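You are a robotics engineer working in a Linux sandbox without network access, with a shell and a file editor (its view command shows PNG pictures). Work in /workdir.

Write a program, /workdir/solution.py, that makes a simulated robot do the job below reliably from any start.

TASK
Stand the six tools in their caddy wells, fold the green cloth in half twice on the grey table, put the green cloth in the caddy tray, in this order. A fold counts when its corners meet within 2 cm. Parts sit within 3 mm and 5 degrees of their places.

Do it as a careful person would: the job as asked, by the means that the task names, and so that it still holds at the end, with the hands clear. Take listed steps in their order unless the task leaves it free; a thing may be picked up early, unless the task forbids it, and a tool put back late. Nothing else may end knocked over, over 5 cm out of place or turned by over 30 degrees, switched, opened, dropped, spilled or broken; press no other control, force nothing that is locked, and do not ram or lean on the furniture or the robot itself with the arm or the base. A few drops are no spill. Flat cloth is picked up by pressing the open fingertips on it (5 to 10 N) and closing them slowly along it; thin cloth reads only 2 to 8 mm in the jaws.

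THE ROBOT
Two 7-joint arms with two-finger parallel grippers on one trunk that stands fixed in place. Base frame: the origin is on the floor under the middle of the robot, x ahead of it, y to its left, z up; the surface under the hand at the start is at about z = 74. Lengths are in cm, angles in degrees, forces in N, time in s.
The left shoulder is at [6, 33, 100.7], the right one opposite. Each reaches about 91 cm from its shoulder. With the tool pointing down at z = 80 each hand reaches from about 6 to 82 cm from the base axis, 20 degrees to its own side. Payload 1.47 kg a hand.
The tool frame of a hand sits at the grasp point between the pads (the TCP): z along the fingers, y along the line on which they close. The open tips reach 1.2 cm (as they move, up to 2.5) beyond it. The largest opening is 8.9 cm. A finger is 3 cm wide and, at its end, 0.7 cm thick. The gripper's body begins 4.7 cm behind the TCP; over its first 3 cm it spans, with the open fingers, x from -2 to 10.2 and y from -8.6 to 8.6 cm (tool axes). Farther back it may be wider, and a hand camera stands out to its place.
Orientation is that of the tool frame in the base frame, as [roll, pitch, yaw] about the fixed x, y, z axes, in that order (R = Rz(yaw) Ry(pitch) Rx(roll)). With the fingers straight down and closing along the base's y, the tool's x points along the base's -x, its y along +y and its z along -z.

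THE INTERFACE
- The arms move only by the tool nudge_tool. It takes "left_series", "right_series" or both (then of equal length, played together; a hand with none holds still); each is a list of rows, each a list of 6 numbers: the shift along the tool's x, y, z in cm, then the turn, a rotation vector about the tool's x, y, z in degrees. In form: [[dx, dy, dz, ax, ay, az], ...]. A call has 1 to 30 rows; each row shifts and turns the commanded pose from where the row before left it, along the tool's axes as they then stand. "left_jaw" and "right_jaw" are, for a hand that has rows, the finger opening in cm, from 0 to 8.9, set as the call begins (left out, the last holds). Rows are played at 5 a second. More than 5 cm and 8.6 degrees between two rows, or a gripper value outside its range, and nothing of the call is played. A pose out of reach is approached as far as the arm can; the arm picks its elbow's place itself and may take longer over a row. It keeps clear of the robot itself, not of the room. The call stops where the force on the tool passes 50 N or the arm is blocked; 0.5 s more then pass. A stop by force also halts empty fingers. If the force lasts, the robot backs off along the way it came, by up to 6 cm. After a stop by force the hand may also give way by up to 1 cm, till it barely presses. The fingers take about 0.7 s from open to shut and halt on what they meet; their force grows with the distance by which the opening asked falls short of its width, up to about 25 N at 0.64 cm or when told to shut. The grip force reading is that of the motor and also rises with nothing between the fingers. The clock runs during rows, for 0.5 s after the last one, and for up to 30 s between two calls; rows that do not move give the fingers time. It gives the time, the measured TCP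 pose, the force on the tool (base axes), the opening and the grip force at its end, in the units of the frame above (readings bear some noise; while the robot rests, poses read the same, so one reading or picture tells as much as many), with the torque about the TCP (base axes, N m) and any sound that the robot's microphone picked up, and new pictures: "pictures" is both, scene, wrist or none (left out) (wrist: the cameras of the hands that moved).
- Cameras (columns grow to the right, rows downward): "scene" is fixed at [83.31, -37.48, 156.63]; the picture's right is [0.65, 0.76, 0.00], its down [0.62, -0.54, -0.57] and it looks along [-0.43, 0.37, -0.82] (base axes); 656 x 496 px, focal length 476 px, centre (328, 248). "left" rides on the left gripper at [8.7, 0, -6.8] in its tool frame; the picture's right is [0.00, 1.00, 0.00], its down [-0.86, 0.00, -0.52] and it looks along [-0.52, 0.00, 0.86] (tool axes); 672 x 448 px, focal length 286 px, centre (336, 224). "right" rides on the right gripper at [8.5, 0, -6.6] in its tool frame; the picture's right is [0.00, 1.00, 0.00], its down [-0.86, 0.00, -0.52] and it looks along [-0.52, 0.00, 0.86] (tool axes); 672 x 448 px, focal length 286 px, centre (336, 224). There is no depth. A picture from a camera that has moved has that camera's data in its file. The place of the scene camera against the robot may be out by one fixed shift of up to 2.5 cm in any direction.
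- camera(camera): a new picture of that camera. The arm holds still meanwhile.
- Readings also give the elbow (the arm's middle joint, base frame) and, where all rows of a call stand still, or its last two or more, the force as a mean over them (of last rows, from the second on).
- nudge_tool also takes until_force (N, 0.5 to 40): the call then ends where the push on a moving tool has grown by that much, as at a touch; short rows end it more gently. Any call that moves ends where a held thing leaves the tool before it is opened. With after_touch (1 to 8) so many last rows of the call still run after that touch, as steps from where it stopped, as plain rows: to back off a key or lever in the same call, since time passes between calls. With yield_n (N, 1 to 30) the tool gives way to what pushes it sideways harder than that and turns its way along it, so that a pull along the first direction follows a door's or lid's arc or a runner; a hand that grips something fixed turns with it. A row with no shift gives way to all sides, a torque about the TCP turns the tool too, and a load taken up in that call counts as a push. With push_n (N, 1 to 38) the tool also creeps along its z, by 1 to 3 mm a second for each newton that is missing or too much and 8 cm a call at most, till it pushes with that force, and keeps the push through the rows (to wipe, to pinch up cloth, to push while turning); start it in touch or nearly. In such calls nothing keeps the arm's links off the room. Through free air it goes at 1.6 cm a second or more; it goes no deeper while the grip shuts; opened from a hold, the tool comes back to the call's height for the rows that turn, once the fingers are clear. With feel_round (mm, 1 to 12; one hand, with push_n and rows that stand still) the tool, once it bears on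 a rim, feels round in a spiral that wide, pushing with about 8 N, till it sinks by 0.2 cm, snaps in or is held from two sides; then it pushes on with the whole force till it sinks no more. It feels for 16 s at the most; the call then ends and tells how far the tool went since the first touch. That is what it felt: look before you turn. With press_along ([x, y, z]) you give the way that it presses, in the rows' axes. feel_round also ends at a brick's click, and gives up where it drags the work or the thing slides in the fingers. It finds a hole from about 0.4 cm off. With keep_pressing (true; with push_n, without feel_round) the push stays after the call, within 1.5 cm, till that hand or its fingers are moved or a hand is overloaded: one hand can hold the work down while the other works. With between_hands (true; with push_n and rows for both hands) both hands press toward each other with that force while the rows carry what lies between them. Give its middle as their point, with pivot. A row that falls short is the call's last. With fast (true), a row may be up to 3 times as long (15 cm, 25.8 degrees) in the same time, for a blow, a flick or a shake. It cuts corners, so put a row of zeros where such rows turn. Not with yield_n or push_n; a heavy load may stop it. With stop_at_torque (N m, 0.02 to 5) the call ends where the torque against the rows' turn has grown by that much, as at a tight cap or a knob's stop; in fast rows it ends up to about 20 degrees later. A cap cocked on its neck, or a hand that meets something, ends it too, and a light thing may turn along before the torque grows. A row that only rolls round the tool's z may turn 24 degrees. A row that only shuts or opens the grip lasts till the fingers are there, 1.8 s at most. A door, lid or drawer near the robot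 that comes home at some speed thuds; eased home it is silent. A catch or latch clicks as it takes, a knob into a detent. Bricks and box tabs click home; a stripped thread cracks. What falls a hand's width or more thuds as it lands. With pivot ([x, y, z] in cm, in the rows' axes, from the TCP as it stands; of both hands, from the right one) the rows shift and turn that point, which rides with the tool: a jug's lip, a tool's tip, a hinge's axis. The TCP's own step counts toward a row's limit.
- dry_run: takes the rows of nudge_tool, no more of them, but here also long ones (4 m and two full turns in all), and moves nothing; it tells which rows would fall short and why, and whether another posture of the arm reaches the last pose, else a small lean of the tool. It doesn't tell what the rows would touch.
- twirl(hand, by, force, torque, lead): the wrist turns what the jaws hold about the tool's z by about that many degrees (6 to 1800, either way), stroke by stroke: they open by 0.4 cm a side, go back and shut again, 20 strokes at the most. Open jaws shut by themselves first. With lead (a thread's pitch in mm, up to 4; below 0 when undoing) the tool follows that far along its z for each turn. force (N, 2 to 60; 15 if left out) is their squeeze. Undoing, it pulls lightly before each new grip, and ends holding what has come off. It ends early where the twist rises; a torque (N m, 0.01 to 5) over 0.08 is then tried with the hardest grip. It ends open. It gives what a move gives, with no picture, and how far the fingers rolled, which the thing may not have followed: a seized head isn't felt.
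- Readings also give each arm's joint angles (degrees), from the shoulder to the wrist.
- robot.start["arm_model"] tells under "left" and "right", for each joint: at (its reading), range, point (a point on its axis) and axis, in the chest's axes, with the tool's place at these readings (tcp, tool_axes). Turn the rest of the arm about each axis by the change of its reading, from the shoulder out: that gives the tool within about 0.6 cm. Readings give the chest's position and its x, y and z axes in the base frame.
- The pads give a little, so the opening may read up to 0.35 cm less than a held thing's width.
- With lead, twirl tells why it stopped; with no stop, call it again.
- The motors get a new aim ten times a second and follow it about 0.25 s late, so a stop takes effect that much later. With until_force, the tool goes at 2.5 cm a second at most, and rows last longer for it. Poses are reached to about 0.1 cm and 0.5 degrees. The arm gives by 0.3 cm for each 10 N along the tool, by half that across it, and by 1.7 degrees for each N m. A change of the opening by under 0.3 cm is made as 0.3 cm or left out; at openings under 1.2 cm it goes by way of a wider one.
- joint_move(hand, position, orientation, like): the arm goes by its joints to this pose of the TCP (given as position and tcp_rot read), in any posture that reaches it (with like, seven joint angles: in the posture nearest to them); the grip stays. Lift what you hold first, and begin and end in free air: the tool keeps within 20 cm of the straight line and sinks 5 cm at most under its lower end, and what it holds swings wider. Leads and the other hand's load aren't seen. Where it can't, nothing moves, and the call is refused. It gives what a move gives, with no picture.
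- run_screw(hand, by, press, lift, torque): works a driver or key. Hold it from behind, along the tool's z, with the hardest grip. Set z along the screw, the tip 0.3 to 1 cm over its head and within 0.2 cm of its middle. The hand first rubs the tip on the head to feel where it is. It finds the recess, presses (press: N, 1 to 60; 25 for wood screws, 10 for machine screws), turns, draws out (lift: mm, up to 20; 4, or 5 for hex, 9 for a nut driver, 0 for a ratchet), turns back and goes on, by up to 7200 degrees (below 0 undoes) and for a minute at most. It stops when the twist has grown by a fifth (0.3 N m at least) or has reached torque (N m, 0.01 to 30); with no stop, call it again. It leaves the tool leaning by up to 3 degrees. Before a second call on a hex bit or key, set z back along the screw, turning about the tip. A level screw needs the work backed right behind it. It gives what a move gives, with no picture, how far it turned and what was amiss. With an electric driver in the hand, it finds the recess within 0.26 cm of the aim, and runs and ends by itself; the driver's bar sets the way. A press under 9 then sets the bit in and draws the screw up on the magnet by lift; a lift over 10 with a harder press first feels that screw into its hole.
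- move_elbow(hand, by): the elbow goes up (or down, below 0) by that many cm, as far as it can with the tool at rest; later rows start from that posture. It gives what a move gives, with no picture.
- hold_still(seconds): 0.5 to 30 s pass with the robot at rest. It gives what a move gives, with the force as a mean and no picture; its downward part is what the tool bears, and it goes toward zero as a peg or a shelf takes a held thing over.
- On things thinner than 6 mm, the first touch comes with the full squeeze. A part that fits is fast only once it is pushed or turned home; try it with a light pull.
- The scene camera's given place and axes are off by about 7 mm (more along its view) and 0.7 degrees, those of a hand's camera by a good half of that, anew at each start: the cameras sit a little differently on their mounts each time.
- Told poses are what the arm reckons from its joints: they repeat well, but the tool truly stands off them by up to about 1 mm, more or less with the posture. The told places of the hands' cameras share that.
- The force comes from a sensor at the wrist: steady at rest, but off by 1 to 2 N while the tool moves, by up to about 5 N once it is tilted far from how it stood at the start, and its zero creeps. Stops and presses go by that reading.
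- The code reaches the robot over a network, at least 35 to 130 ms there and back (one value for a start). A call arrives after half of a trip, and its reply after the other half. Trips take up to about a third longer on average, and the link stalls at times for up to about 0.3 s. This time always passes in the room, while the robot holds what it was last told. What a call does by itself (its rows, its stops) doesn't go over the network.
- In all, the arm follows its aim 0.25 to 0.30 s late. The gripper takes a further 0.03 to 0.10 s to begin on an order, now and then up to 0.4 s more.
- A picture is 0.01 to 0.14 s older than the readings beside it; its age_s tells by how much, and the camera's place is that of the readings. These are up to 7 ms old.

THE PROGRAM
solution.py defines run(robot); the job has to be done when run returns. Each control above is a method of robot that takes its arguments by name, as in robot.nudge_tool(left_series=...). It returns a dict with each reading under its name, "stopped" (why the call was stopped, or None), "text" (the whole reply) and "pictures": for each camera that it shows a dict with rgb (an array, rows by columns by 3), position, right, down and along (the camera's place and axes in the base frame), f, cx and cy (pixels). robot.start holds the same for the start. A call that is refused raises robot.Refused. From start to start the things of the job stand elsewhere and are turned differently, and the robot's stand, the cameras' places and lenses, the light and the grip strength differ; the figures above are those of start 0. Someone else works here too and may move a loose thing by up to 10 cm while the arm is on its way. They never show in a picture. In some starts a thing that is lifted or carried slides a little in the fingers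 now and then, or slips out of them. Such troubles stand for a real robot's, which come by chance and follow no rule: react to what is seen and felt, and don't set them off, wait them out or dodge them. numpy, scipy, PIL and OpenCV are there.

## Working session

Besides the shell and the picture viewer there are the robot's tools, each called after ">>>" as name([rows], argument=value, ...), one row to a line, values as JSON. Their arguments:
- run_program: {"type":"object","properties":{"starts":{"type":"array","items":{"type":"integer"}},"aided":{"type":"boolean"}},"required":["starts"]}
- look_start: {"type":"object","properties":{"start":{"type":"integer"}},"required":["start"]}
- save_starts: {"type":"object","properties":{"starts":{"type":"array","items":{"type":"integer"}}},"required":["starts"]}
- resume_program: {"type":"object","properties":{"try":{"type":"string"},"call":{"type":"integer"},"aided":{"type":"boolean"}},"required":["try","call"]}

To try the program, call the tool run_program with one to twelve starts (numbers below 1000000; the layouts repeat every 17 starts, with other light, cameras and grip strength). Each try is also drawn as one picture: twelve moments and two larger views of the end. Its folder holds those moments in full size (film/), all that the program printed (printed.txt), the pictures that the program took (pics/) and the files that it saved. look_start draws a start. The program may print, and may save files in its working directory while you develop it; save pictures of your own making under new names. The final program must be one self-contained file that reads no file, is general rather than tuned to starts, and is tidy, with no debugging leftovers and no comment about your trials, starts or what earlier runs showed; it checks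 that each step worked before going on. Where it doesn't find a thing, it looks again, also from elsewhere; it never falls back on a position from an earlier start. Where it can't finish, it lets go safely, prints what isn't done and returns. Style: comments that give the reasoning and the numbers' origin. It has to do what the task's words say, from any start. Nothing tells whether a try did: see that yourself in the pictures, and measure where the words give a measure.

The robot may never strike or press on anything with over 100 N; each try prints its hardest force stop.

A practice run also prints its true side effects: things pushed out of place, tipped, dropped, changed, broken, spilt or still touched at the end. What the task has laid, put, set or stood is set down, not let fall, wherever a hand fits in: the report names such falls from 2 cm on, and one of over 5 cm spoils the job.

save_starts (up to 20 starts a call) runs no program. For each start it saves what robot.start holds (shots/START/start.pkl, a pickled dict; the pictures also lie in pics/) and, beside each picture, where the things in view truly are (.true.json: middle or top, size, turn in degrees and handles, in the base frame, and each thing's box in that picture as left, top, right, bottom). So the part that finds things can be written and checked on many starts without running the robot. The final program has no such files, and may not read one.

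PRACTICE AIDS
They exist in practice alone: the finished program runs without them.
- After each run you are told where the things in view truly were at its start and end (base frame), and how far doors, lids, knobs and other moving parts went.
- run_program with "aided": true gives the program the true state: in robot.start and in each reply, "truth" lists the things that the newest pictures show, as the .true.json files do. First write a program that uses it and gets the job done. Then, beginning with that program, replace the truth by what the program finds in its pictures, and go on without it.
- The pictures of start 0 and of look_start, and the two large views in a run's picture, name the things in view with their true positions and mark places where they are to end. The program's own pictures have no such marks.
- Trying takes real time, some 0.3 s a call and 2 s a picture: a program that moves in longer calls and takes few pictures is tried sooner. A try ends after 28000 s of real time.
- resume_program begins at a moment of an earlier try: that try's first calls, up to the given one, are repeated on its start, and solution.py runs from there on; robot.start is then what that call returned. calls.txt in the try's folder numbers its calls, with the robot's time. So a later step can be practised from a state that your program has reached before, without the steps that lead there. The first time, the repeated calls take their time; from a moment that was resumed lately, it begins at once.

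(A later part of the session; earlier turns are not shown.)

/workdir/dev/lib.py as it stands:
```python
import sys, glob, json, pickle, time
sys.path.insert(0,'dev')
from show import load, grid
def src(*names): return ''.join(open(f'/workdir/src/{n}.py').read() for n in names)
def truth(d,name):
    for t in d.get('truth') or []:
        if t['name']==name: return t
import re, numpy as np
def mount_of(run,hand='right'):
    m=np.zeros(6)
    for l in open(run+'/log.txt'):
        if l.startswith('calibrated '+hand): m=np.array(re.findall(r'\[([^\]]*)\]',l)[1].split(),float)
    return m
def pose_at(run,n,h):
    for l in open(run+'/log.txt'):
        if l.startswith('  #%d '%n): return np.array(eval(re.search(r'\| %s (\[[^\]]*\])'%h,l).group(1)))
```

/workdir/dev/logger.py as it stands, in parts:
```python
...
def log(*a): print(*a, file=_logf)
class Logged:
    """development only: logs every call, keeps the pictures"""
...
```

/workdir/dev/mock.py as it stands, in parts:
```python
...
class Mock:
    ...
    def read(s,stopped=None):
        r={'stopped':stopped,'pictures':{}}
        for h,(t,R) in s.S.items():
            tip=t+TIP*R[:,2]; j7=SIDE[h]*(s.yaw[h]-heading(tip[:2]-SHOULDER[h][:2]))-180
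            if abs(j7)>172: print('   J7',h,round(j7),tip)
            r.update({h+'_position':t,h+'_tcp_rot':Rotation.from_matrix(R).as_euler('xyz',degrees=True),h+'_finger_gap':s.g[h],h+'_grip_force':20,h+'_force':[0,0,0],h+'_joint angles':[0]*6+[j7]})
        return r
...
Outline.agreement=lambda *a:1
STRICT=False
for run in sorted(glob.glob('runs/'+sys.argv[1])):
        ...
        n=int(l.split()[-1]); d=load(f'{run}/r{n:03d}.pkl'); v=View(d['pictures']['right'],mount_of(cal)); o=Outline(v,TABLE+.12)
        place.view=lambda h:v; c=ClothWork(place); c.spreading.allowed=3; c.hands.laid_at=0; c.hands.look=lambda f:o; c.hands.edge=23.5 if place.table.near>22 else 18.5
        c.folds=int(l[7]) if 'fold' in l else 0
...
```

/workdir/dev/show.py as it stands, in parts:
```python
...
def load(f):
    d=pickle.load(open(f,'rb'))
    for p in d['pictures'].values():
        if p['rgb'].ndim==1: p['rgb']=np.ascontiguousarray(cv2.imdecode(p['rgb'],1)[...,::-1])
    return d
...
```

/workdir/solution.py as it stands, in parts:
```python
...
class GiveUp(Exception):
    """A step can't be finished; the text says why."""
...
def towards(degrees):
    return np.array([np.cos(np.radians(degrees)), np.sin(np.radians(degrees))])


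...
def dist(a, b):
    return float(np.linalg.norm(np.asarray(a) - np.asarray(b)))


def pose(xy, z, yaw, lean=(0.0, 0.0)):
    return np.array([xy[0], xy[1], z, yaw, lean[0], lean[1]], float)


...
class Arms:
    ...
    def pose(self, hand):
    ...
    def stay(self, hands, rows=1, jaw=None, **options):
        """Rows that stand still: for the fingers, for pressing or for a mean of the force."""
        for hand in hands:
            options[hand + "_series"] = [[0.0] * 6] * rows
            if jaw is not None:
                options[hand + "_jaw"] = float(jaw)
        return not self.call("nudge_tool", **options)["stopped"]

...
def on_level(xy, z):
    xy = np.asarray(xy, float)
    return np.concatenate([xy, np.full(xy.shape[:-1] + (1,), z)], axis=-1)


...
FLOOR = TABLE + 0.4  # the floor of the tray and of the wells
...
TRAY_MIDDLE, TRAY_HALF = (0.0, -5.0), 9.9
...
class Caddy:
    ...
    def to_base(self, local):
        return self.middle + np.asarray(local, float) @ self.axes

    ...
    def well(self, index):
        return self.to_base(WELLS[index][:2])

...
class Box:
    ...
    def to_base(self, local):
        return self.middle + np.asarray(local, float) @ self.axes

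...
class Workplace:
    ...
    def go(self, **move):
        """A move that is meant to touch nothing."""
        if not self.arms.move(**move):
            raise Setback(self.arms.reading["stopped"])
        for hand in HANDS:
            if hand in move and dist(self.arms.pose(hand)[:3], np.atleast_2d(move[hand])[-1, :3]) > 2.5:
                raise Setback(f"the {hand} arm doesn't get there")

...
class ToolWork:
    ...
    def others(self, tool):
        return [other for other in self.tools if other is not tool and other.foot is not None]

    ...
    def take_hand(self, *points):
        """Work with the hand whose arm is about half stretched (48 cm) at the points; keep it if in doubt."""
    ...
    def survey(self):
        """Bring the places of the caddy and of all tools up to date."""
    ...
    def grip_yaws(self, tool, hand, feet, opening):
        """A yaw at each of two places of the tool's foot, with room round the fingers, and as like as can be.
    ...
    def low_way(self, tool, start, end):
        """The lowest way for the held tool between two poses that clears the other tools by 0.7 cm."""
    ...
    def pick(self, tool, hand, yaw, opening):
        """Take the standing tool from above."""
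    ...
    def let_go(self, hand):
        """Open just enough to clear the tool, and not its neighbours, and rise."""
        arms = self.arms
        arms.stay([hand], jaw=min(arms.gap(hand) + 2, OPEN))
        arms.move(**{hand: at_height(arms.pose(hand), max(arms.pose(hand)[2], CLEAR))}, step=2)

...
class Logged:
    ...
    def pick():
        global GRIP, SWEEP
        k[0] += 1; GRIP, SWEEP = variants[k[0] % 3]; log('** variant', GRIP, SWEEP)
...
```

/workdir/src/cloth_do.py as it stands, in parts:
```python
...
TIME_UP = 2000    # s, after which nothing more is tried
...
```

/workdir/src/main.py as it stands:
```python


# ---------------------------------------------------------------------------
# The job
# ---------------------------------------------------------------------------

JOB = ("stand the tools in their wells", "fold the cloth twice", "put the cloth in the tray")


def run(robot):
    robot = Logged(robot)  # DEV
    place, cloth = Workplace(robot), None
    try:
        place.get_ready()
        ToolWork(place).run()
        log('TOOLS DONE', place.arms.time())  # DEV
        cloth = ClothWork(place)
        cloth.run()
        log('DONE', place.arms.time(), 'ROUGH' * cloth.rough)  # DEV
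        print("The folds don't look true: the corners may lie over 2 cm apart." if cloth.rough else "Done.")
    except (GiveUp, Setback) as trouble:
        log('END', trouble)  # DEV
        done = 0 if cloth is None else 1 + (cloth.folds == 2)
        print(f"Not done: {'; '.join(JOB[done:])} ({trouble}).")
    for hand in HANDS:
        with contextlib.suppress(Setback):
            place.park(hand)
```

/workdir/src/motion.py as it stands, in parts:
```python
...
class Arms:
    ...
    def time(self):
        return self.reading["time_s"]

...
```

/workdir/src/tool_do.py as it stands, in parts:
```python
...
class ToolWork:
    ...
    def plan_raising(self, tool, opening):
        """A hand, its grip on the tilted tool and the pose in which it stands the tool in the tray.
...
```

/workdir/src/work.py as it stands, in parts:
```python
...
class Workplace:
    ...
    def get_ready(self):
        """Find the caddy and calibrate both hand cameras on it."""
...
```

```bash
cd /workdir && cat > dev/build.py <<'EOF'
"""build.py extra.py  -> dev solution (modules, logger, main, extra);  build.py final -> final"""
import sys
MODS=['motion','view','caddy','tool_see','cloth_see','work','tool_do','cloth_do']
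s=''.join(open(f'src/{n}.py').read() for n in MODS)
if sys.argv[1]=='final':
    s+=open('src/main.py').read()
    s=''.join(l for l in s.splitlines(True) if not l.rstrip().endswith('# DEV'))
else:
    s+=open('dev/logger.py').read()+open('src/main.py').read()+open(sys.argv[1]).read()
open('solution.py','w').write(s); compile(s,'solution.py','exec'); print(len(s.splitlines()),'lines')
EOF
cat > dev/m_all.py <<'EOF'

LAST_REDO = 760; TIME_UP = 1050
_run = run
def run(robot):
    try: _run(robot)
    except Exception as e:
        import traceback; log('CRASH', traceback.format_exc()); print('CRASH', e)
EOF
cat > dev/m_tip.py <<'EOF'

def tip_over(work, tool, rng):
    place, arms = work.place, work.arms
    free = [place.caddy.to_base(TRAY_MIDDLE + rng.uniform(-6, 6, 2)) for _ in range(30)]
    free = [s for s in free if min(dist(s, o.foot[:2]) - o.radius for o in work.others(tool)) > 3.5]
    spot = on_level(free[0] if tool.sunk else tool.foot[:2], FLOOR)
    hand, opening = work.take_hand(tool.foot, spot), 2 * tool.radius + 1.6
    yaws = work.grip_yaws(tool, hand, (tool.foot, spot), opening)
    work.pick(tool, hand, yaws[0], opening)
    if tool.sunk: place.go(**{hand: work.low_way(tool, pose(tool.foot, 0, yaws[0]), pose(spot, 0, yaws[1]))}, step=2)
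    p = arms.pose(hand); big = tool.radius > 1.9
    place.go(**{hand: pose(p, FLOOR + tool.grip + 1.5 + 1.5 * big, p[3], -(55 if tool.well == 5 else 40 if big else 27) * towards(p[3]) * -1)}, step=2)
    arms.stay([hand], 3, jaw=opening + 0.5); work.carried = None
    work.let_go(); tool.sunk = 0.0; tool.foot = spot
    log('** tipped', tool.name)
def run(robot):
    try:
        place = Workplace(Logged(robot)); place.get_ready(); work = ToolWork(place); work.survey()
        k = int(round(robot.start['left_position'][0] * 100)); rng = np.random.default_rng(k); survey = work.survey
        def limited():
            if place.arms.time() > 370: raise GiveUp('time')
            survey()
        work.survey = limited
        for j in (0, 3, 1):
            if j and place.arms.time() > 300: break
            try: tip_over(work, place.tools[(k + j) % 6], rng)
            except Setback as e: log('SETBACK in tipping', e); work.let_go()
            work.run(); log('** TOOLS DONE', place.arms.time())
    except (GiveUp, Setback) as e: log('END', e)
    except Exception as e:
        import traceback; log('CRASH', traceback.format_exc()); print('CRASH', e)
EOF
sed -i "s/^STRICT=False$//; s/r={'stopped':stopped,'pictures':{}}/r={'stopped':stopped,'pictures':{},'time_s':s.t}/; s/place.view=lambda h:v;/place.view=lambda h:v; place.follow_caddy=lambda *a:place.caddy;/" dev/mock.py
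python3 dev/mock.py '049_start11[48]' 2>&1 | tail; python3 dev/mock.py '050_start123' 2>&1 | tail -5
cat > dev/t_raise.py <<'EOF'
from lib import *
exec(src('motion','view','caddy','tool_see','cloth_see','work','tool_do'))
np.set_printoptions(precision=1, suppress=True, linewidth=200); log=lambda *a: print(*[round(x,1) if isinstance(x,float) else x for x in a]); DEV_truth=lambda *a:()
rng=np.random.default_rng(0)
for k,pl in sorted(pickle.load(open('dev/places.pkl','rb')).items()):
    place=Workplace(type('R',(),{'start':{}})); place.caddy=Caddy(pl)
    for t in place.tools: t.foot=on_level(place.caddy.well(t.well),FLOOR)
    t=place.tools[k%6]; t.axis=on_level(towards(rng.uniform(0,360)),0.); t.foot=on_level(place.caddy.to_base(TRAY_MIDDLE+rng.uniform(-4,4,2)),FLOOR+t.radius)-t.axis*t.length/2
    t0=time.time(); ToolWork(place).plan_raising(t,2*t.radius+1.4); print('   %.1fs'%(time.time()-t0))
EOF
python3 dev/t_raise.py; ls shots | tr '\n' ' '
```

```text
049_start114 83 f0 > 0 35s; 049_start114 110 f0 > 0 36s; 049_start114 129 f0 > 1 25s; 049_start114 149 f1 > 0 36s; 049_start114 160 f1 > 2 20s; 049_start114 172 f2 > 2 15s; 049_start114 179 f2 > 2 42s; 049_start114 202 f2 > 2 0s; 
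049_start118 85 f0 > 0 34s; 049_start118 105 f0 > 0 12s; 049_start118 112 f0 > 0 36s; 049_start118 131 f0 > 0 35s; 049_start118 150 f0 > 0 13s; 049_start118 169 f0 > 0 14s; 049_start118 188 f0 > 0 13s; 049_start118 207 f0 > 0 13s; 049_start118 226 f0 > 0 14s; 049_start118 245 f0 > 0 13s; 049_start118 265 f1 > 1 14s; 049_start118 276 f1 > 2 20s; 049_start118 286 f1 > 2 20s; 049_start118 298 f2 > 2 16s; 049_start118 306 f2 > 2 10s; 049_start118 330 f2 > 2 0s; 
050_start123 8 f0 > 0 35s; 050_start123 27 f0 > 0 11s; 050_start123 34 f0 > 0 12s; 050_start123 41 f0 > 0 37s; 050_start123 60 f0 > 1 25s; 050_start123 86 f0 > 1 25s; 050_start123 105 f0 > 0 36s; 050_start123 124 f0 > 0 15s; 050_start123 132 f0 > 0 15s; 050_start123 148 f0 > 0 35s; 050_start123 167 f0 > 0 15s; 050_start123 174 f0 > 0 36s; 050_start123 188 f0 > 0 36s; 050_start123 206 f0 > 0 36s; 
** raise putty pot 90.0 8.1 right [  34.    17.    76.3 -130.7   35.9   41.7] [  37.3    9.4   76.5 -270.     0.    35. ]
   2.1s
** raise screen spray 90.0 6.8 left [ 43.6   1.3  75.2 185.9 -24.9  -2.6] [ 47.5 -11.4  78.4 150.   56.3 -32.5]
   2.0s
** raise air blower 90.0 5.2 right [  43.1   12.8   75.5 -141.6   19.6   15.5] [  35.6    5.1   78.1 -270.     0.    65. ]
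   2.0s
** raise lens fluid bottle 90.0 7.0 right [  52.4    7.8   75.2 -203.4  -22.9    9.9] [  54.9   11.1   76.7 -120.    32.5   56.3]
   2.1s
** raise red lens brush 90.0 4.0 right [ 45.    1.4  75.2 -51.3 -15.6  19.5] [35.3  6.7 77.4 30.  56.3 32.5]
   2.1s
** raise swab tube 90.0 7.4 left [ 35.1  -1.8  75.6  63.2 -20.3 -40.2] [ 29.1  -5.   78.3 -30.   39.  -22.5]
   2.0s
** raise putty pot 90.0 7.8 left [ 53.8  12.8  76.  287.9   7.7 -23.8] [ 53.9   5.5  76.9 120.   32.5 -56.3]
   2.1s
** raise screen spray 90.0 7.1 left [ 47.6  13.8  75.2 224.7 -17.8 -17.6] [ 56.4  18.7  78.4 150.   56.3 -32.5]
   2.0s
** raise air blower 90.0 -0.0 right [  47.4    8.3   75.7 -138.5   33.7   29.8] [  49.7   14.7   77.8 -270.     0.    45. ]
   2.0s
** raise lens fluid bottle 90.0 6.8 left [ 41.6   4.2  75.2 173.1 -24.8   3. ] [ 49.6   1.7  76.7 150.   56.3 -32.5]
   2.0s
** raise red lens brush 90.0 8.4 right [  35.5    7.    75.6 -112.2   17.    41.7] [30.6  9.6 77.1 30.  39.  22.5]
   2.0s
** raise swab tube 90.0 8.0 right [  47.8   11.7   75.6 -100.3    8.    44.3] [  44.9   16.9   78.3 -270.     0.    45. ]
   2.0s
** raise putty pot 90.0 -0.2 right [44.5  3.8 76.  -5.1 24.9 -2.2] [  48.7    1.5   76.9 -150.    56.3   32.5]
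   2.1s
** raise screen spray 90.0 8.1 left [ 44.4   9.5  75.6 128.8  28.2 -35.1] [ 46.9   1.   78.1 270.   -0.  -45. ]
   2.0s
** raise air blower 90.0 8.1 right [  45.5   19.7   75.7 -146.1   37.3   25.1] [49.3 19.  77.8  0.  45.   0. ]
   2.0s
** raise lens fluid bottle 90.0 4.1 right [ 39.3  21.2  75.2 -39.5 -19.3  15.9] [34.5 14.6 76.7 30.  56.3 32.5]
   2.2s
** raise red lens brush 90.0 5.9 left [ 40.6  11.3  75.6  30.2 -38.9 -22.7] [38.1 10.9 77.1 30.  39.  22.5]
   2.1s
0 1 10 11 12 13 14 15 16 2 3 4 5 6 7 8 9 
```

```bash
cd /workdir && python3 - <<'EOF'
import pickle
for s in range(17):
    d=pickle.load(open(f'shots/{s}/start.pkl','rb')); print(s,int(round(d['left_position'][0]*100))%6,end=' | ')
EOF
python3 dev/build.py dev/m_tip.py
```

```text
0 3 | 1 4 | 2 4 | 3 5 | 4 1 | 5 4 | 6 1 | 7 3 | 8 0 | 9 2 | 10 3 | 11 2 | 12 1 | 13 5 | 14 4 | 15 2 | 16 1 | 2275 lines
```

>>> run_program(starts=[0,1,2,3,4,6,7,8,9,11,13,15], aided=true)

```text
start 0: the program ran to its end; ended at 388 s after 131 calls; force stops 0; side effects: none; picture: runs/051_start0/film.png
truly, at the start (base frame, cm): putty pot middle [41.5, 10.2, 76.9], turned -91.0 degrees; lens fluid bottle middle [42.1, 17.2, 77.4], turned -91.0 degrees; air blower middle [32.6, 14.3, 79.8], turned -91.0 degrees; red lens brush middle [32.2, 20.8, 78.8], turned -91.0 degrees; screen spray middle [33.0, 7.6, 79.5], turned -91.0 degrees; swab tube middle [41.2, 22.5, 78.5], turned -91.0 degrees; green cloth middle [52.0, -23.1, 75.6], its own corners [[56.9, -13.6, 74.1], [49.6, -18.9, 74.1], [45.6, -36.6, 74.1], [61.5, -19.9, 74.1]], 27% lying open; grey table top [63.5, -37.2, 74.0], turned -90.0 degrees; caddy tray top [37.4, 14.8, 74.4], turned -91.0 degrees; cleaning caddy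 middle [42.4, 14.7, 75.2], turned -91.0 degrees; thumb nut middle [51.3, 44.2, 83.6], turned -90.0 degrees; scrap tray middle [53.5, 35.5, 75.2], turned -90.0 degrees; battery cell middle [51.3, 47.1, 78.1], turned -90.0 degrees; contact lid middle [51.3, 50.5, 82.2], turned -90.0 degrees; cell frame middle [51.3, 50.5, 81.0], turned -90.0 degrees; scorched cell middle [51.3, 49.4, 78.1], turned -90.0 degrees
truly, at the end (base frame, cm): putty pot middle [54.5, 8.5, 76.9], turned -91.0 degrees; lens fluid bottle middle [45.9, 18.6, 75.2], turned 167.0 degrees; air blower middle [54.7, 14.9, 79.8], turned -91.0 degrees; red lens brush middle [49.7, 15.0, 78.8], turned -91.0 degrees; screen spray middle [54.8, 20.9, 79.5], turned -91.0 degrees; swab tube middle [49.5, 8.6, 78.5], turned -82.0 degrees; green cloth middle [52.0, -23.1, 75.6], its own corners [[56.9, -13.6, 74.1], [49.6, -18.9, 74.1], [45.6, -36.6, 74.1], [61.5, -19.9, 74.1]], 27% lying open; grey table top [63.5, -37.2, 74.0], turned -90.0 degrees; caddy tray top [37.5, 14.8, 74.4], turned -91.0 degrees; cleaning caddy middle [42.5, 14.7, 75.2], turned -91.0 degrees; scrap tray middle [53.5, 35.5, 75.2], turned -90.0 degrees; thumb nut middle [51.3, 44.2, 83.6], turned -90.0 degrees; contact lid middle [51.3, 50.5, 82.2], turned -90.0 degrees; powerpack base middle [51.3, 50.5, 79.0], turned -90.0 degrees; thumb nut middle [51.3, 56.8, 83.6], turned -90.0 degrees

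start 1: the program ran to its end; ended at 373 s after 124 calls; force stops 0; side effects: none; picture: runs/051_start1/film.png
truly, at the start (base frame, cm): putty pot middle [45.2, 3.5, 76.9], turned 52.0 degrees; lens fluid bottle middle [40.5, -1.7, 77.4], turned 52.0 degrees; air blower middle [49.8, -5.2, 79.8], turned 52.0 degrees; red lens brush middle [46.2, -10.6, 78.8], turned 52.0 degrees; screen spray middle [53.5, 0.4, 79.5], turned 52.0 degrees; swab tube middle [38.0, -6.5, 78.5], turned 52.0 degrees; green cloth middle [36.2, -38.8, 76.1], its own corners [[42.7, -30.0, 74.1], [33.1, -36.1, 74.1], [27.5, -49.4, 74.1], [42.8, -38.8, 74.2]], 19% lying open; grey table top [58.5, -47.2, 74.0], turned -90.0 degrees; caddy tray top [45.7, -2.7, 74.4], turned 52.0 degrees; cleaning caddy middle [41.8, 0.4, 75.2], turned 52.0 degrees; thumb nut middle [46.3, 34.2, 83.6], turned -90.0 degrees; scrap tray middle [48.5, 25.5, 75.2], turned -90.0 degrees; battery cell middle [46.3, 37.1, 78.1], turned -90.0 degrees; contact lid middle [46.3, 40.5, 82.2], turned -90.0 degrees; cell frame middle [46.3, 40.5, 81.0], turned -90.0 degrees; powerpack base middle [46.3, 40.5, 79.0], turned -90.0 degrees
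truly, at the end (base frame, cm): putty pot middle [35.9, 12.7, 76.9], turned 52.0 degrees; lens fluid bottle middle [32.2, -0.1, 77.4], turned 81.0 degrees; air blower middle [31.8, 7.6, 79.8], turned 52.0 degrees; red lens brush middle [52.8, -7.0, 76.7], turned 57.0 degrees; screen spray middle [28.3, 2.8, 79.5], turned 52.0 degrees; swab tube middle [39.9, 9.6, 78.5], turned 52.0 degrees; green cloth middle [36.2, -38.8, 76.1], its own corners [[42.7, -30.0, 74.1], [33.1, -36.1, 74.1], [27.5, -49.4, 74.1], [42.8, -38.8, 74.2]], 19% lying open; grey table top [58.5, -47.2, 74.0], turned -90.0 degrees; caddy tray top [45.7, -2.7, 74.4], turned 52.0 degrees; cleaning caddy middle [41.8, 0.4, 75.2], turned 52.0 degrees; scrap tray middle [48.5, 25.5, 75.2], turned -90.0 degrees

start 2: the program ran to its end; ended at 403 s after 127 calls; force stops 0; side effects: none; picture: runs/051_start2/film.png
truly, at the start (base frame, cm): putty pot middle [38.2, 14.7, 76.9], turned 87.0 degrees; lens fluid bottle middle [37.2, 7.7, 77.4], turned 87.0 degrees; air blower middle [46.9, 10.1, 79.8], turned 87.0 degrees; red lens brush middle [47.0, 3.6, 78.8], turned 87.0 degrees; screen spray middle [46.8, 16.8, 79.5], turned 87.0 degrees; swab tube middle [37.9, 2.4, 78.5], turned 87.0 degrees; green cloth middle [44.5, -22.7, 75.7], its own corners [[51.0, -13.9, 74.2], [42.4, -20.2, 74.1], [34.7, -29.7, 74.1], [54.2, -20.1, 74.1]], 25% lying open; grey table top [58.5, -42.2, 74.0], turned -90.0 degrees; caddy tray top [42.1, 9.9, 74.4], turned 87.0 degrees; cleaning caddy middle [37.1, 10.2, 75.2], turned 87.0 degrees; thumb nut middle [46.3, 39.2, 83.6], turned -90.0 degrees; scrap tray middle [48.5, 30.5, 75.2], turned -90.0 degrees; contact lid middle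 [46.3, 45.5, 82.2], turned -90.0 degrees; battery cell middle [46.3, 42.1, 78.1], turned -90.0 degrees; cell frame middle [46.3, 45.5, 81.0], turned -90.0 degrees
truly, at the end (base frame, cm): putty pot middle [25.2, 17.0, 76.9], turned 90.0 degrees; lens fluid bottle middle [29.3, 4.3, 77.4], turned 109.0 degrees; air blower middle [24.7, 10.6, 79.8], turned 87.0 degrees; red lens brush middle [50.0, 1.3, 76.6], turned 22.0 degrees; screen spray middle [24.4, 4.7, 79.5], turned 82.0 degrees; swab tube middle [30.2, 16.6, 78.5], turned 86.0 degrees; green cloth middle [44.5, -22.7, 75.7], its own corners [[51.0, -13.9, 74.2], [42.4, -20.2, 74.1], [34.7, -29.7, 74.1], [54.2, -20.1, 74.1]], 25% lying open; grey table top [58.5, -42.2, 74.0], turned -90.0 degrees; caddy tray top [42.0, 9.9, 74.4], turned 86.0 degrees; cleaning caddy middle [37.0, 10.2, 75.2], turned 86.0 degrees; thumb nut middle [46.3, 39.2, 83.6], turned -90.0 degrees; contact lid middle [46.3, 45.5, 82.2], turned -90.0 degrees; cell frame middle [46.3, 45.5, 81.0], turned -90.0 degrees; powerpack base middle [46.3, 45.5, 79.0], turned -90.0 degrees; scrap tray middle [48.5, 30.5, 75.2], turned -90.0 degrees

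start 3: the program ran to its end; ended at 388 s after 127 calls; force stops 0; side effects: none; picture: runs/051_start3/film.png
truly, at the start (base frame, cm): putty pot middle [44.9, 8.7, 76.9], turned 94.0 degrees; lens fluid bottle middle [44.9, 1.7, 77.4], turned 94.0 degrees; air blower middle [54.1, 5.4, 79.8], turned 94.0 degrees; red lens brush middle [55.1, -1.0, 78.8], turned 94.0 degrees; screen spray middle [53.1, 12.1, 79.5], turned 94.0 degrees; swab tube middle [46.3, -3.5, 78.5], turned 94.0 degrees; green cloth middle [39.2, -26.8, 75.6], its own corners [[46.1, -18.1, 74.1], [37.2, -22.1, 74.1], [29.3, -36.1, 74.1], [47.8, -25.8, 74.2]], 25% lying open; grey table top [58.5, -42.2, 74.0], turned -90.0 degrees; caddy tray top [49.4, 4.6, 74.4], turned 94.0 degrees; cleaning caddy middle [44.4, 4.2, 75.2], turned 94.0 degrees; scrap tray middle [48.5, 30.5, 75.2], turned -90.0 degrees; thumb nut middle [46.3, 39.2, 83.6], turned -90.0 degrees; battery cell middle [46.3, 42.1, 78.1], turned -90.0 degrees; contact lid middle [46.3, 45.5, 82.2], turned -90.0 degrees; cell frame middle [46.3, 45.5, 81.0], turned -90.0 degrees; powerpack base middle [46.3, 45.5, 79.0], turned -90.0 degrees
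truly, at the end (base frame, cm): putty pot middle [30.5, 7.2, 76.9], turned 95.0 degrees; lens fluid bottle middle [41.1, 2.9, 75.2], turned -127.0 degrees; air blower middle [31.0, 0.9, 79.8], turned 95.0 degrees; red lens brush middle [36.0, 1.3, 78.8], turned 113.0 degrees; screen spray middle [31.5, -5.1, 79.5], turned 95.0 degrees; swab tube middle [35.4, 7.6, 78.5], turned 179.0 degrees; green cloth middle [39.2, -26.8, 75.6], its own corners [[46.1, -18.1, 74.1], [37.2, -22.1, 74.1], [29.3, -36.1, 74.1], [47.8, -25.8, 74.2]], 25% lying open; grey table top [58.5, -42.2, 74.0], turned -90.0 degrees; caddy tray top [48.0, 2.7, 74.4], turned 95.0 degrees; scrap tray middle [48.5, 30.5, 75.2], turned -90.0 degrees

start 4: the program ran to its end; ended at 326 s after 122 calls; force stops 1, the hardest at 50 N; side effects: none; picture: runs/051_start4/film.png
truly, at the start (base frame, cm): putty pot middle [38.0, -3.3, 76.9], turned -171.0 degrees; lens fluid bottle middle [45.0, -2.7, 77.4], turned -171.0 degrees; air blower middle [40.5, 6.2, 79.8], turned -171.0 degrees; red lens brush middle [46.9, 7.7, 78.8], turned -171.0 degrees; screen spray middle [34.0, 4.7, 79.5], turned -171.0 degrees; swab tube middle [50.1, -0.9, 78.5], turned -171.0 degrees; green cloth middle [44.2, -34.0, 75.8], its own corners [[51.1, -27.5, 74.1], [42.3, -30.9, 74.1], [36.5, -44.6, 74.1], [52.9, -31.3, 74.1]], 21% lying open; grey table top [63.5, -52.2, 74.0], turned -90.0 degrees; caddy tray top [41.8, 1.6, 74.4], turned -171.0 degrees; cleaning caddy middle [42.6, -3.4, 75.2], turned -171.0 degrees; thumb nut middle [51.3, 29.2, 83.6], turned -90.0 degrees; scrap tray middle [53.5, 20.5, 75.2], turned -90.0 degrees; battery cell middle [51.3, 32.1, 78.1], turned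 -90.0 degrees; contact lid middle [51.3, 35.5, 82.2], turned -90.0 degrees; cell frame middle [51.3, 35.5, 81.0], turned -90.0 degrees; scorched cell middle [51.3, 34.4, 78.1], turned -90.0 degrees
truly, at the end (base frame, cm): putty pot middle [38.5, -16.3, 76.9], turned -171.0 degrees; lens fluid bottle middle [49.9, -9.4, 77.4], turned -168.0 degrees; air blower middle [44.7, -15.3, 79.8], turned -167.0 degrees; red lens brush middle [44.0, -10.4, 78.8], turned -170.0 degrees; screen spray middle [50.7, -14.4, 79.5], turned 138.0 degrees; swab tube middle [37.7, -11.4, 78.5], turned -171.0 degrees; green cloth middle [44.2, -34.0, 75.8], its own corners [[51.1, -27.5, 74.1], [42.3, -30.9, 74.1], [36.5, -44.6, 74.1], [52.9, -31.3, 74.1]], 21% lying open; grey table top [63.5, -52.2, 74.0], turned -90.0 degrees; caddy tray top [41.7, 1.6, 74.4], turned -171.0 degrees; cleaning caddy middle [42.5, -3.3, 75.2], turned -171.0 degrees; thumb nut middle [51.3, 41.8, 83.6], turned -90.0 degrees; contact lid middle [51.3, 35.5, 82.2], turned -90.0 degrees; thumb nut middle [51.3, 29.2, 83.6], turned -90.0 degrees; scrap tray middle [53.5, 20.5, 75.2], turned -90.0 degrees; cell frame middle [51.3, 35.5, 81.0], turned -90.0 degrees; new cell middle [51.3, 50.5, 77.7], turned -90.0 degrees

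start 6: the program ran to its end; ended at 400 s after 139 calls; force stops 0; side effects: none; picture: runs/051_start6/film.png
truly, at the start (base frame, cm): putty pot middle [44.4, 12.8, 76.9], turned 122.0 degrees; lens fluid bottle middle [47.6, 6.6, 77.4], turned 122.0 degrees; air blower middle [54.1, 14.2, 79.8], turned 122.0 degrees; red lens brush middle [58.0, 8.9, 78.8], turned 122.0 degrees; screen spray middle [50.2, 19.6, 79.5], turned 122.0 degrees; swab tube middle [51.3, 2.6, 78.5], turned 122.0 degrees; green cloth middle [44.3, -29.9, 75.6], its own corners [[51.2, -20.2, 74.1], [43.2, -25.9, 74.1], [33.8, -39.2, 74.1], [49.8, -34.7, 74.1]], 24% lying open; grey table top [63.5, -42.2, 74.0], turned -90.0 degrees; caddy tray top [50.3, 11.2, 74.4], turned 122.0 degrees; cleaning caddy middle [46.1, 8.6, 75.2], turned 122.0 degrees; thumb nut middle [51.3, 39.2, 83.6], turned -90.0 degrees; scrap tray middle [53.5, 30.5, 75.2], turned -90.0 degrees; battery cell middle [51.3, 42.1, 78.1], turned -90.0 degrees; contact lid middle [51.3, 45.5, 82.2], turned -90.0 degrees; cell frame middle [51.3, 45.5, 81.0], turned -90.0 degrees; scorched cell middle [51.3, 44.4, 78.1], turned -90.0 degrees
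truly, at the end (base frame, cm): putty pot middle [32.6, 7.3, 76.9], turned 122.0 degrees; lens fluid bottle middle [43.4, -0.6, 77.4], turned 122.0 degrees; air blower middle [35.9, 1.9, 79.8], turned 122.0 degrees; red lens brush middle [61.1, 11.1, 77.1], turned 54.0 degrees; screen spray middle [39.1, -3.3, 79.5], turned 121.0 degrees; swab tube middle [36.8, 9.9, 78.5], turned 122.0 degrees; green cloth middle [44.3, -29.9, 75.6], its own corners [[51.2, -20.2, 74.1], [43.2, -25.9, 74.1], [33.8, -39.2, 74.1], [49.8, -34.7, 74.1]], 24% lying open; grey table top [63.5, -42.2, 74.0], turned -90.0 degrees; caddy tray top [50.3, 11.3, 74.4], turned 122.0 degrees; cleaning caddy middle [46.1, 8.6, 75.2], turned 122.0 degrees; scrap tray middle [53.5, 30.5, 75.2], turned -90.0 degrees; thumb nut middle [51.3, 39.2, 83.6], turned -90.0 degrees; contact lid middle [51.3, 45.5, 82.2], turned -90.0 degrees; cell frame middle [51.3, 45.5, 81.0], turned -90.0 degrees; battery cell middle [51.3, 42.1, 78.1], turned -90.0 degrees; powerpack base middle [51.3, 45.5, 79.0], turned -90.0 degrees

start 7: the program ran to its end; ended at 377 s after 133 calls; force stops 0; side effects: none; picture: runs/051_start7/film.png
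truly, at the start (base frame, cm): putty pot middle [45.5, 17.9, 76.9], turned 88.0 degrees; lens fluid bottle middle [44.7, 10.9, 77.4], turned 88.0 degrees; air blower middle [54.3, 13.5, 79.8], turned 88.0 degrees; red lens brush middle [54.6, 7.0, 78.8], turned 88.0 degrees; screen spray middle [54.1, 20.2, 79.5], turned 88.0 degrees; swab tube middle [45.5, 5.5, 78.5], turned 88.0 degrees; green cloth middle [40.6, -21.8, 76.0], its own corners [[46.8, -15.1, 74.5], [37.4, -18.1, 74.1], [34.9, -33.4, 74.1], [48.5, -22.4, 74.1]], 22% lying open; grey table top [58.5, -32.2, 74.0], turned -90.0 degrees; caddy tray top [49.5, 13.2, 74.4], turned 88.0 degrees; cleaning caddy middle [44.5, 13.4, 75.2], turned 88.0 degrees; scrap tray middle [48.5, 40.5, 75.2], turned -90.0 degrees; thumb nut middle [46.3, 49.2, 83.6], turned -90.0 degrees; battery cell middle [46.3, 52.1, 78.1], turned -90.0 degrees; contact lid middle [46.3, 55.5, 82.2], turned -90.0 degrees; cell frame middle [46.3, 55.5, 81.0], turned -90.0 degrees
truly, at the end (base frame, cm): putty pot middle [32.4, 19.9, 76.9], turned 88.0 degrees; lens fluid bottle middle [40.9, 11.9, 75.2], turned -161.0 degrees; air blower middle [32.2, 13.4, 79.8], turned 88.0 degrees; red lens brush middle [37.2, 13.3, 78.8], turned 101.0 degrees; screen spray middle [32.0, 7.5, 79.5], turned 88.0 degrees; swab tube middle [37.5, 19.7, 78.5], turned 88.0 degrees; green cloth middle [40.6, -21.8, 76.0], its own corners [[46.8, -15.1, 74.5], [37.4, -18.1, 74.1], [34.9, -33.4, 74.1], [48.5, -22.4, 74.1]], 22% lying open; grey table top [58.5, -32.2, 74.0], turned -90.0 degrees; caddy tray top [49.4, 13.2, 74.4], turned 88.0 degrees; cleaning caddy middle [44.4, 13.4, 75.2], turned 88.0 degrees; scrap tray middle [48.5, 40.5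, 75.2], turned -90.0 degrees; thumb nut middle [46.3, 49.2, 83.6], turned -90.0 degrees; contact lid middle [46.3, 55.5, 82.2], turned -90.0 degrees; cell frame middle [46.3, 55.5, 81.0], turned -90.0 degrees; powerpack base middle [46.3, 55.5, 79.0], turned -90.0 degrees

start 8: the program ran to its end; ended at 359 s after 137 calls; force stops 0; side effects: none; picture: runs/051_start8/film.png
truly, at the start (base frame, cm): putty pot middle [45.4, 12.5, 76.9], turned 91.0 degrees; lens fluid bottle middle [45.1, 5.5, 77.4], turned 91.0 degrees; air blower middle [54.5, 8.7, 79.8], turned 91.0 degrees; red lens brush middle [55.1, 2.2, 78.8], turned 91.0 degrees; screen spray middle [53.8, 15.4, 79.5], turned 91.0 degrees; swab tube middle [46.2, 0.2, 78.5], turned 91.0 degrees; green cloth middle [42.6, -32.7, 75.7], its own corners [[46.6, -23.7, 74.1], [37.8, -29.6, 74.1], [32.4, -40.9, 74.1], [48.3, -34.6, 74.7]], 26% lying open; grey table top [58.5, -47.2, 74.0], turned -90.0 degrees; caddy tray top [49.7, 8.1, 74.4], turned 91.0 degrees; cleaning caddy middle [44.7, 8.0, 75.2], turned 91.0 degrees; thumb nut middle [46.3, 34.2, 83.6], turned -90.0 degrees; scrap tray middle [48.5, 25.5, 75.2], turned -90.0 degrees; contact lid middle [46.3, 40.5, 82.2], turned -90.0 degrees; cell frame middle [46.3, 40.5, 81.0], turned -90.0 degrees; powerpack base middle [46.3, 40.5, 79.0], turned -90.0 degrees; thumb nut middle [46.3, 46.8, 83.6], turned -90.0 degrees
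truly, at the end (base frame, cm): putty pot middle [32.3, 13.7, 76.9], turned 92.0 degrees; lens fluid bottle middle [37.6, 1.4, 77.4], turned -146.0 degrees; air blower middle [32.5, 7.2, 79.8], turned 91.0 degrees; red lens brush middle [37.4, 7.4, 78.8], turned 92.0 degrees; screen spray middle [32.7, 1.3, 79.5], turned 92.0 degrees; swab tube middle [37.3, 13.8, 78.5], turned 92.0 degrees; green cloth middle [42.6, -32.7, 75.7], its own corners [[46.6, -23.7, 74.1], [37.8, -29.6, 74.1], [32.4, -40.9, 74.1], [48.3, -34.6, 74.7]], 26% lying open; grey table top [58.5, -47.2, 74.0], turned -90.0 degrees; caddy tray top [49.7, 8.1, 74.4], turned 91.0 degrees; thumb nut middle [46.3, 46.8, 83.6], turned -90.0 degrees; contact lid middle [46.3, 40.5, 82.2], turned -90.0 degrees; cleaning caddy middle [44.7, 8.0, 75.2], turned 91.0 degrees; thumb nut middle [46.3, 34.2, 83.6], turned -90.0 degrees; cell frame middle [46.3, 40.5, 81.0], turned -90.0 degrees; battery cell middle [46.3, 37.1, 78.1], turned -90.0 degrees; powerpack base middle [46.3, 40.5, 79.0], turned -90.0 degrees

start 9: the program ran to its end; ended at 338 s after 128 calls; force stops 0; side effects: none; picture: runs/051_start9/film.png
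truly, at the start (base frame, cm): putty pot middle [38.2, 2.9, 76.9], turned 152.0 degrees; lens fluid bottle middle [44.2, -0.8, 77.4], turned 152.0 degrees; air blower middle [46.0, 9.0, 79.8], turned 152.0 degrees; red lens brush middle [52.0, 6.5, 78.8], turned 152.0 degrees; screen spray middle [39.8, 11.7, 79.5], turned 152.0 degrees; swab tube middle [49.4, -2.3, 78.5], turned 152.0 degrees; green cloth middle [42.0, -30.6, 75.6], its own corners [[47.5, -22.4, 74.1], [38.0, -27.1, 74.1], [32.3, -38.1, 74.1], [48.2, -32.2, 74.5]], 23% lying open; grey table top [58.5, -47.2, 74.0], turned -90.0 degrees; caddy tray top [44.2, 4.6, 74.4], turned 152.0 degrees; cleaning caddy middle [41.9, 0.1, 75.2], turned 152.0 degrees; thumb nut middle [46.3, 34.2, 83.6], turned -90.0 degrees; scrap tray middle [48.5, 25.5, 75.2], turned -90.0 degrees; battery cell middle [46.3, 37.1, 78.1], turned -90.0 degrees; contact lid middle [46.3, 40.5, 82.2], turned -90.0 degrees; cell frame middle [46.3, 40.5, 81.0], turned -90.0 degrees; powerpack base middle [46.3, 40.5, 79.0], turned -90.0 degrees
truly, at the end (base frame, cm): putty pot middle [30.9, -7.8, 76.9], turned 152.0 degrees; lens fluid bottle middle [44.1, -9.2, 77.4], turned -170.0 degrees; air blower middle [36.6, -10.8, 79.8], turned 135.0 degrees; red lens brush middle [38.9, -6.3, 78.8], turned 152.0 degrees; screen spray middle [41.9, -13.5, 79.5], turned 152.0 degrees; swab tube middle [33.3, -3.4, 78.5], turned 70.0 degrees; green cloth middle [42.0, -30.6, 75.6], its own corners [[47.5, -22.4, 74.1], [38.0, -27.1, 74.1], [32.3, -38.1, 74.1], [48.2, -32.2, 74.5]], 23% lying open; caddy tray top [44.2, 4.6, 74.4], turned 152.0 degrees; cleaning caddy middle [41.9, 0.2, 75.2], turned 152.0 degrees; scrap tray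 middle [48.5, 25.5, 75.2], turned -90.0 degrees; thumb nut middle [46.3, 34.2, 83.6], turned -90.0 degrees

start 11: the program ran to its end; ended at 121 s after 81 calls; force stops 0; side effects: none; picture: runs/051_start11/film.png
truly, at the start (base frame, cm): putty pot middle [41.2, 14.5, 76.9], turned 105.0 degrees; lens fluid bottle middle [42.5, 7.6, 77.4], turned 105.0 degrees; air blower middle [50.9, 12.9, 79.8], turned 105.0 degrees; red lens brush middle [53.0, 6.8, 78.8], turned 105.0 degrees; screen spray middle [48.7, 19.3, 79.5], turned 105.0 degrees; swab tube middle [44.8, 2.7, 78.5], turned 105.0 degrees; green cloth middle [42.4, -24.7, 75.7], its own corners [[51.2, -17.4, 74.2], [42.1, -21.3, 74.1], [31.2, -32.2, 74.1], [48.6, -29.1, 74.1]], 20% lying open; grey table top [58.5, -42.2, 74.0], turned -90.0 degrees; caddy tray top [46.4, 11.2, 74.4], turned 105.0 degrees; cleaning caddy middle [41.6, 10.0, 75.2], turned 105.0 degrees; thumb nut middle [46.3, 39.2, 83.6], turned -90.0 degrees; scrap tray middle [48.5, 30.5, 75.2], turned -90.0 degrees; contact lid middle [46.3, 45.5, 82.2], turned -90.0 degrees; battery cell middle [46.3, 42.1, 78.1], turned -90.0 degrees; cell frame middle [46.3, 45.5, 81.0], turned -90.0 degrees; scorched cell middle [46.3, 44.4, 78.1], turned -90.0 degrees
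truly, at the end (base frame, cm): putty pot middle [41.2, 14.5, 76.9], turned 105.0 degrees; lens fluid bottle middle [42.5, 7.6, 77.4], turned 105.0 degrees; air blower middle [49.2, 13.6, 79.8], turned 105.0 degrees; red lens brush middle [53.0, 6.7, 78.8], turned 105.0 degrees; screen spray middle [48.7, 19.3, 79.5], turned 105.0 degrees; swab tube middle [44.8, 2.7, 78.5], turned 105.0 degrees; green cloth middle [42.4, -24.7, 75.7], its own corners [[51.2, -17.4, 74.2], [42.1, -21.3, 74.1], [31.2, -32.2, 74.1], [48.6, -29.1, 74.1]], 20% lying open; grey table top [58.5, -42.2, 74.0], turned -90.0 degrees; caddy tray top [46.4, 11.2, 74.4], turned 105.0 degrees; cleaning caddy middle [41.5, 9.9, 75.2], turned 105.0 degrees; scrap tray middle [48.5, 30.5, 75.2], turned -90.0 degrees; thumb nut middle [46.3, 39.2, 83.6], turned -90.0 degrees; battery cell middle [46.3, 42.1, 78.1], turned -90.0 degrees; contact lid middle [46.3, 45.5, 82.2], turned -90.0 degrees; cell frame middle [46.3, 45.5, 81.0], turned -90.0 degrees; scorched cell middle [46.3, 44.4, 78.1], turned -90.0 degrees

start 13: the program ran to its end; ended at 379 s after 129 calls; force stops 0; side effects: none; picture: runs/051_start13/film.png
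truly, at the start (base frame, cm): putty pot middle [37.7, 6.9, 76.9], turned 159.0 degrees; lens fluid bottle middle [44.1, 3.9, 77.4], turned 159.0 degrees; air blower middle [44.8, 13.8, 79.8], turned 159.0 degrees; red lens brush middle [51.0, 11.9, 78.8], turned 159.0 degrees; screen spray middle [38.3, 15.8, 79.5], turned 159.0 degrees; swab tube middle [49.4, 2.9, 78.5], turned 159.0 degrees; green cloth middle [34.7, -22.5, 75.9], its own corners [[43.0, -15.4, 74.5], [32.5, -19.7, 74.1], [26.1, -32.0, 74.1], [43.0, -21.2, 74.1]], 23% lying open; grey table top [58.5, -42.2, 74.0], turned -90.0 degrees; caddy tray top [43.5, 9.2, 74.4], turned 159.0 degrees; cleaning caddy middle [41.6, 4.5, 75.2], turned 159.0 degrees; thumb nut middle [46.3, 39.2, 83.6], turned -90.0 degrees; scrap tray middle [48.5, 30.5, 75.2], turned -90.0 degrees; contact lid middle [46.3, 45.5, 82.2], turned -90.0 degrees; cell frame middle [46.3, 45.5, 81.0], turned -90.0 degrees; powerpack base middle [46.3, 45.5, 79.0], turned -90.0 degrees
truly, at the end (base frame, cm): putty pot middle [37.5, 14.3, 78.4], turned 107.0 degrees; lens fluid bottle middle [46.8, 5.9, 78.4], turned 166.0 degrees; air blower middle [39.4, 8.9, 80.1], turned 96.0 degrees; red lens brush middle [44.1, 11.1, 79.8], turned 105.0 degrees; screen spray middle [42.3, 3.5, 79.8], turned 131.0 degrees; swab tube middle [48.5, 6.2, 81.6], turned 87.0 degrees; green cloth middle [34.7, -22.5, 75.9], its own corners [[43.0, -15.4, 74.5], [32.5, -19.7, 74.1], [26.1, -32.0, 74.1], [43.0, -21.2, 74.1]], 23% lying open; grey table top [58.5, -42.2, 74.0], turned -90.0 degrees; cleaning caddy middle [50.6, 15.0, 77.0], turned 117.0 degrees; scrap tray middle [48.7, 30.6, 75.2], turned -89.0 degrees

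start 15: the program ran to its end; ended at 384 s after 159 calls; force stops 0; side effects: none; picture: runs/051_start15/film.png
truly, at the start (base frame, cm): putty pot middle [38.6, 13.5, 76.9], turned -125.0 degrees; lens fluid bottle middle [43.1, 18.9, 77.4], turned -125.0 degrees; air blower middle [33.5, 21.9, 79.8], turned -125.0 degrees; red lens brush middle [36.9, 27.5, 78.8], turned -125.0 degrees; screen spray middle [30.1, 16.1, 79.5], turned -125.0 degrees; swab tube middle [45.3, 23.8, 78.5], turned -125.0 degrees; green cloth middle [43.9, -19.5, 75.5], its own corners [[51.0, -10.1, 74.1], [42.5, -16.4, 74.1], [33.3, -31.0, 74.1], [53.4, -23.3, 74.1]], 27% lying open; grey table top [58.5, -32.2, 74.0], turned -90.0 degrees; caddy tray top [37.8, 19.5, 74.4], turned -125.0 degrees; thumb nut middle [46.3, 49.2, 83.6], turned -90.0 degrees; cleaning caddy middle [41.9, 16.7, 75.2], turned -125.0 degrees; scrap tray middle [48.5, 40.5, 75.2], turned -90.0 degrees; battery cell middle [46.3, 52.1, 78.1], turned -90.0 degrees; contact lid middle [46.3, 55.5, 82.2], turned -90.0 degrees; cell frame middle [46.3, 55.5, 81.0], turned -90.0 degrees; powerpack base middle [46.3, 55.5, 79.0], turned -90.0 degrees
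truly, at the end (base frame, cm): putty pot middle [48.5, 4.7, 76.9], turned -126.0 degrees; lens fluid bottle middle [51.4, 17.7, 77.4], turned -95.0 degrees; air blower middle [52.1, 9.9, 79.8], turned -124.0 degrees; red lens brush middle [47.9, 12.8, 78.8], turned -122.0 degrees; screen spray middle [55.6, 15.0, 79.5], turned -125.0 degrees; swab tube middle [42.8, 17.1, 75.7], turned -123.0 degrees; green cloth middle [43.9, -19.5, 75.5], its own corners [[51.0, -10.1, 74.1], [42.5, -16.4, 74.1], [33.3, -31.0, 74.1], [53.4, -23.3, 74.1]], 27% lying open; grey table top [58.5, -32.2, 74.0], turned -90.0 degrees; caddy tray top [37.8, 19.5, 74.4], turned -125.0 degrees; cleaning caddy middle [41.9, 16.6, 75.2], turned -125.0 degrees; scrap tray middle [48.5, 40.5, 75.2], turned -90.0 degrees; thumb nut middle [46.3, 49.2, 83.6], turned -90.0 degrees; battery cell middle [46.3, 52.1, 78.1], turned -90.0 degrees; contact lid middle [46.3, 55.5, 82.2], turned -90.0 degrees; cell frame middle [46.3, 55.5, 81.0], turned -90.0 degrees; powerpack base middle [46.3, 55.5, 79.0], turned -90.0 degrees
```

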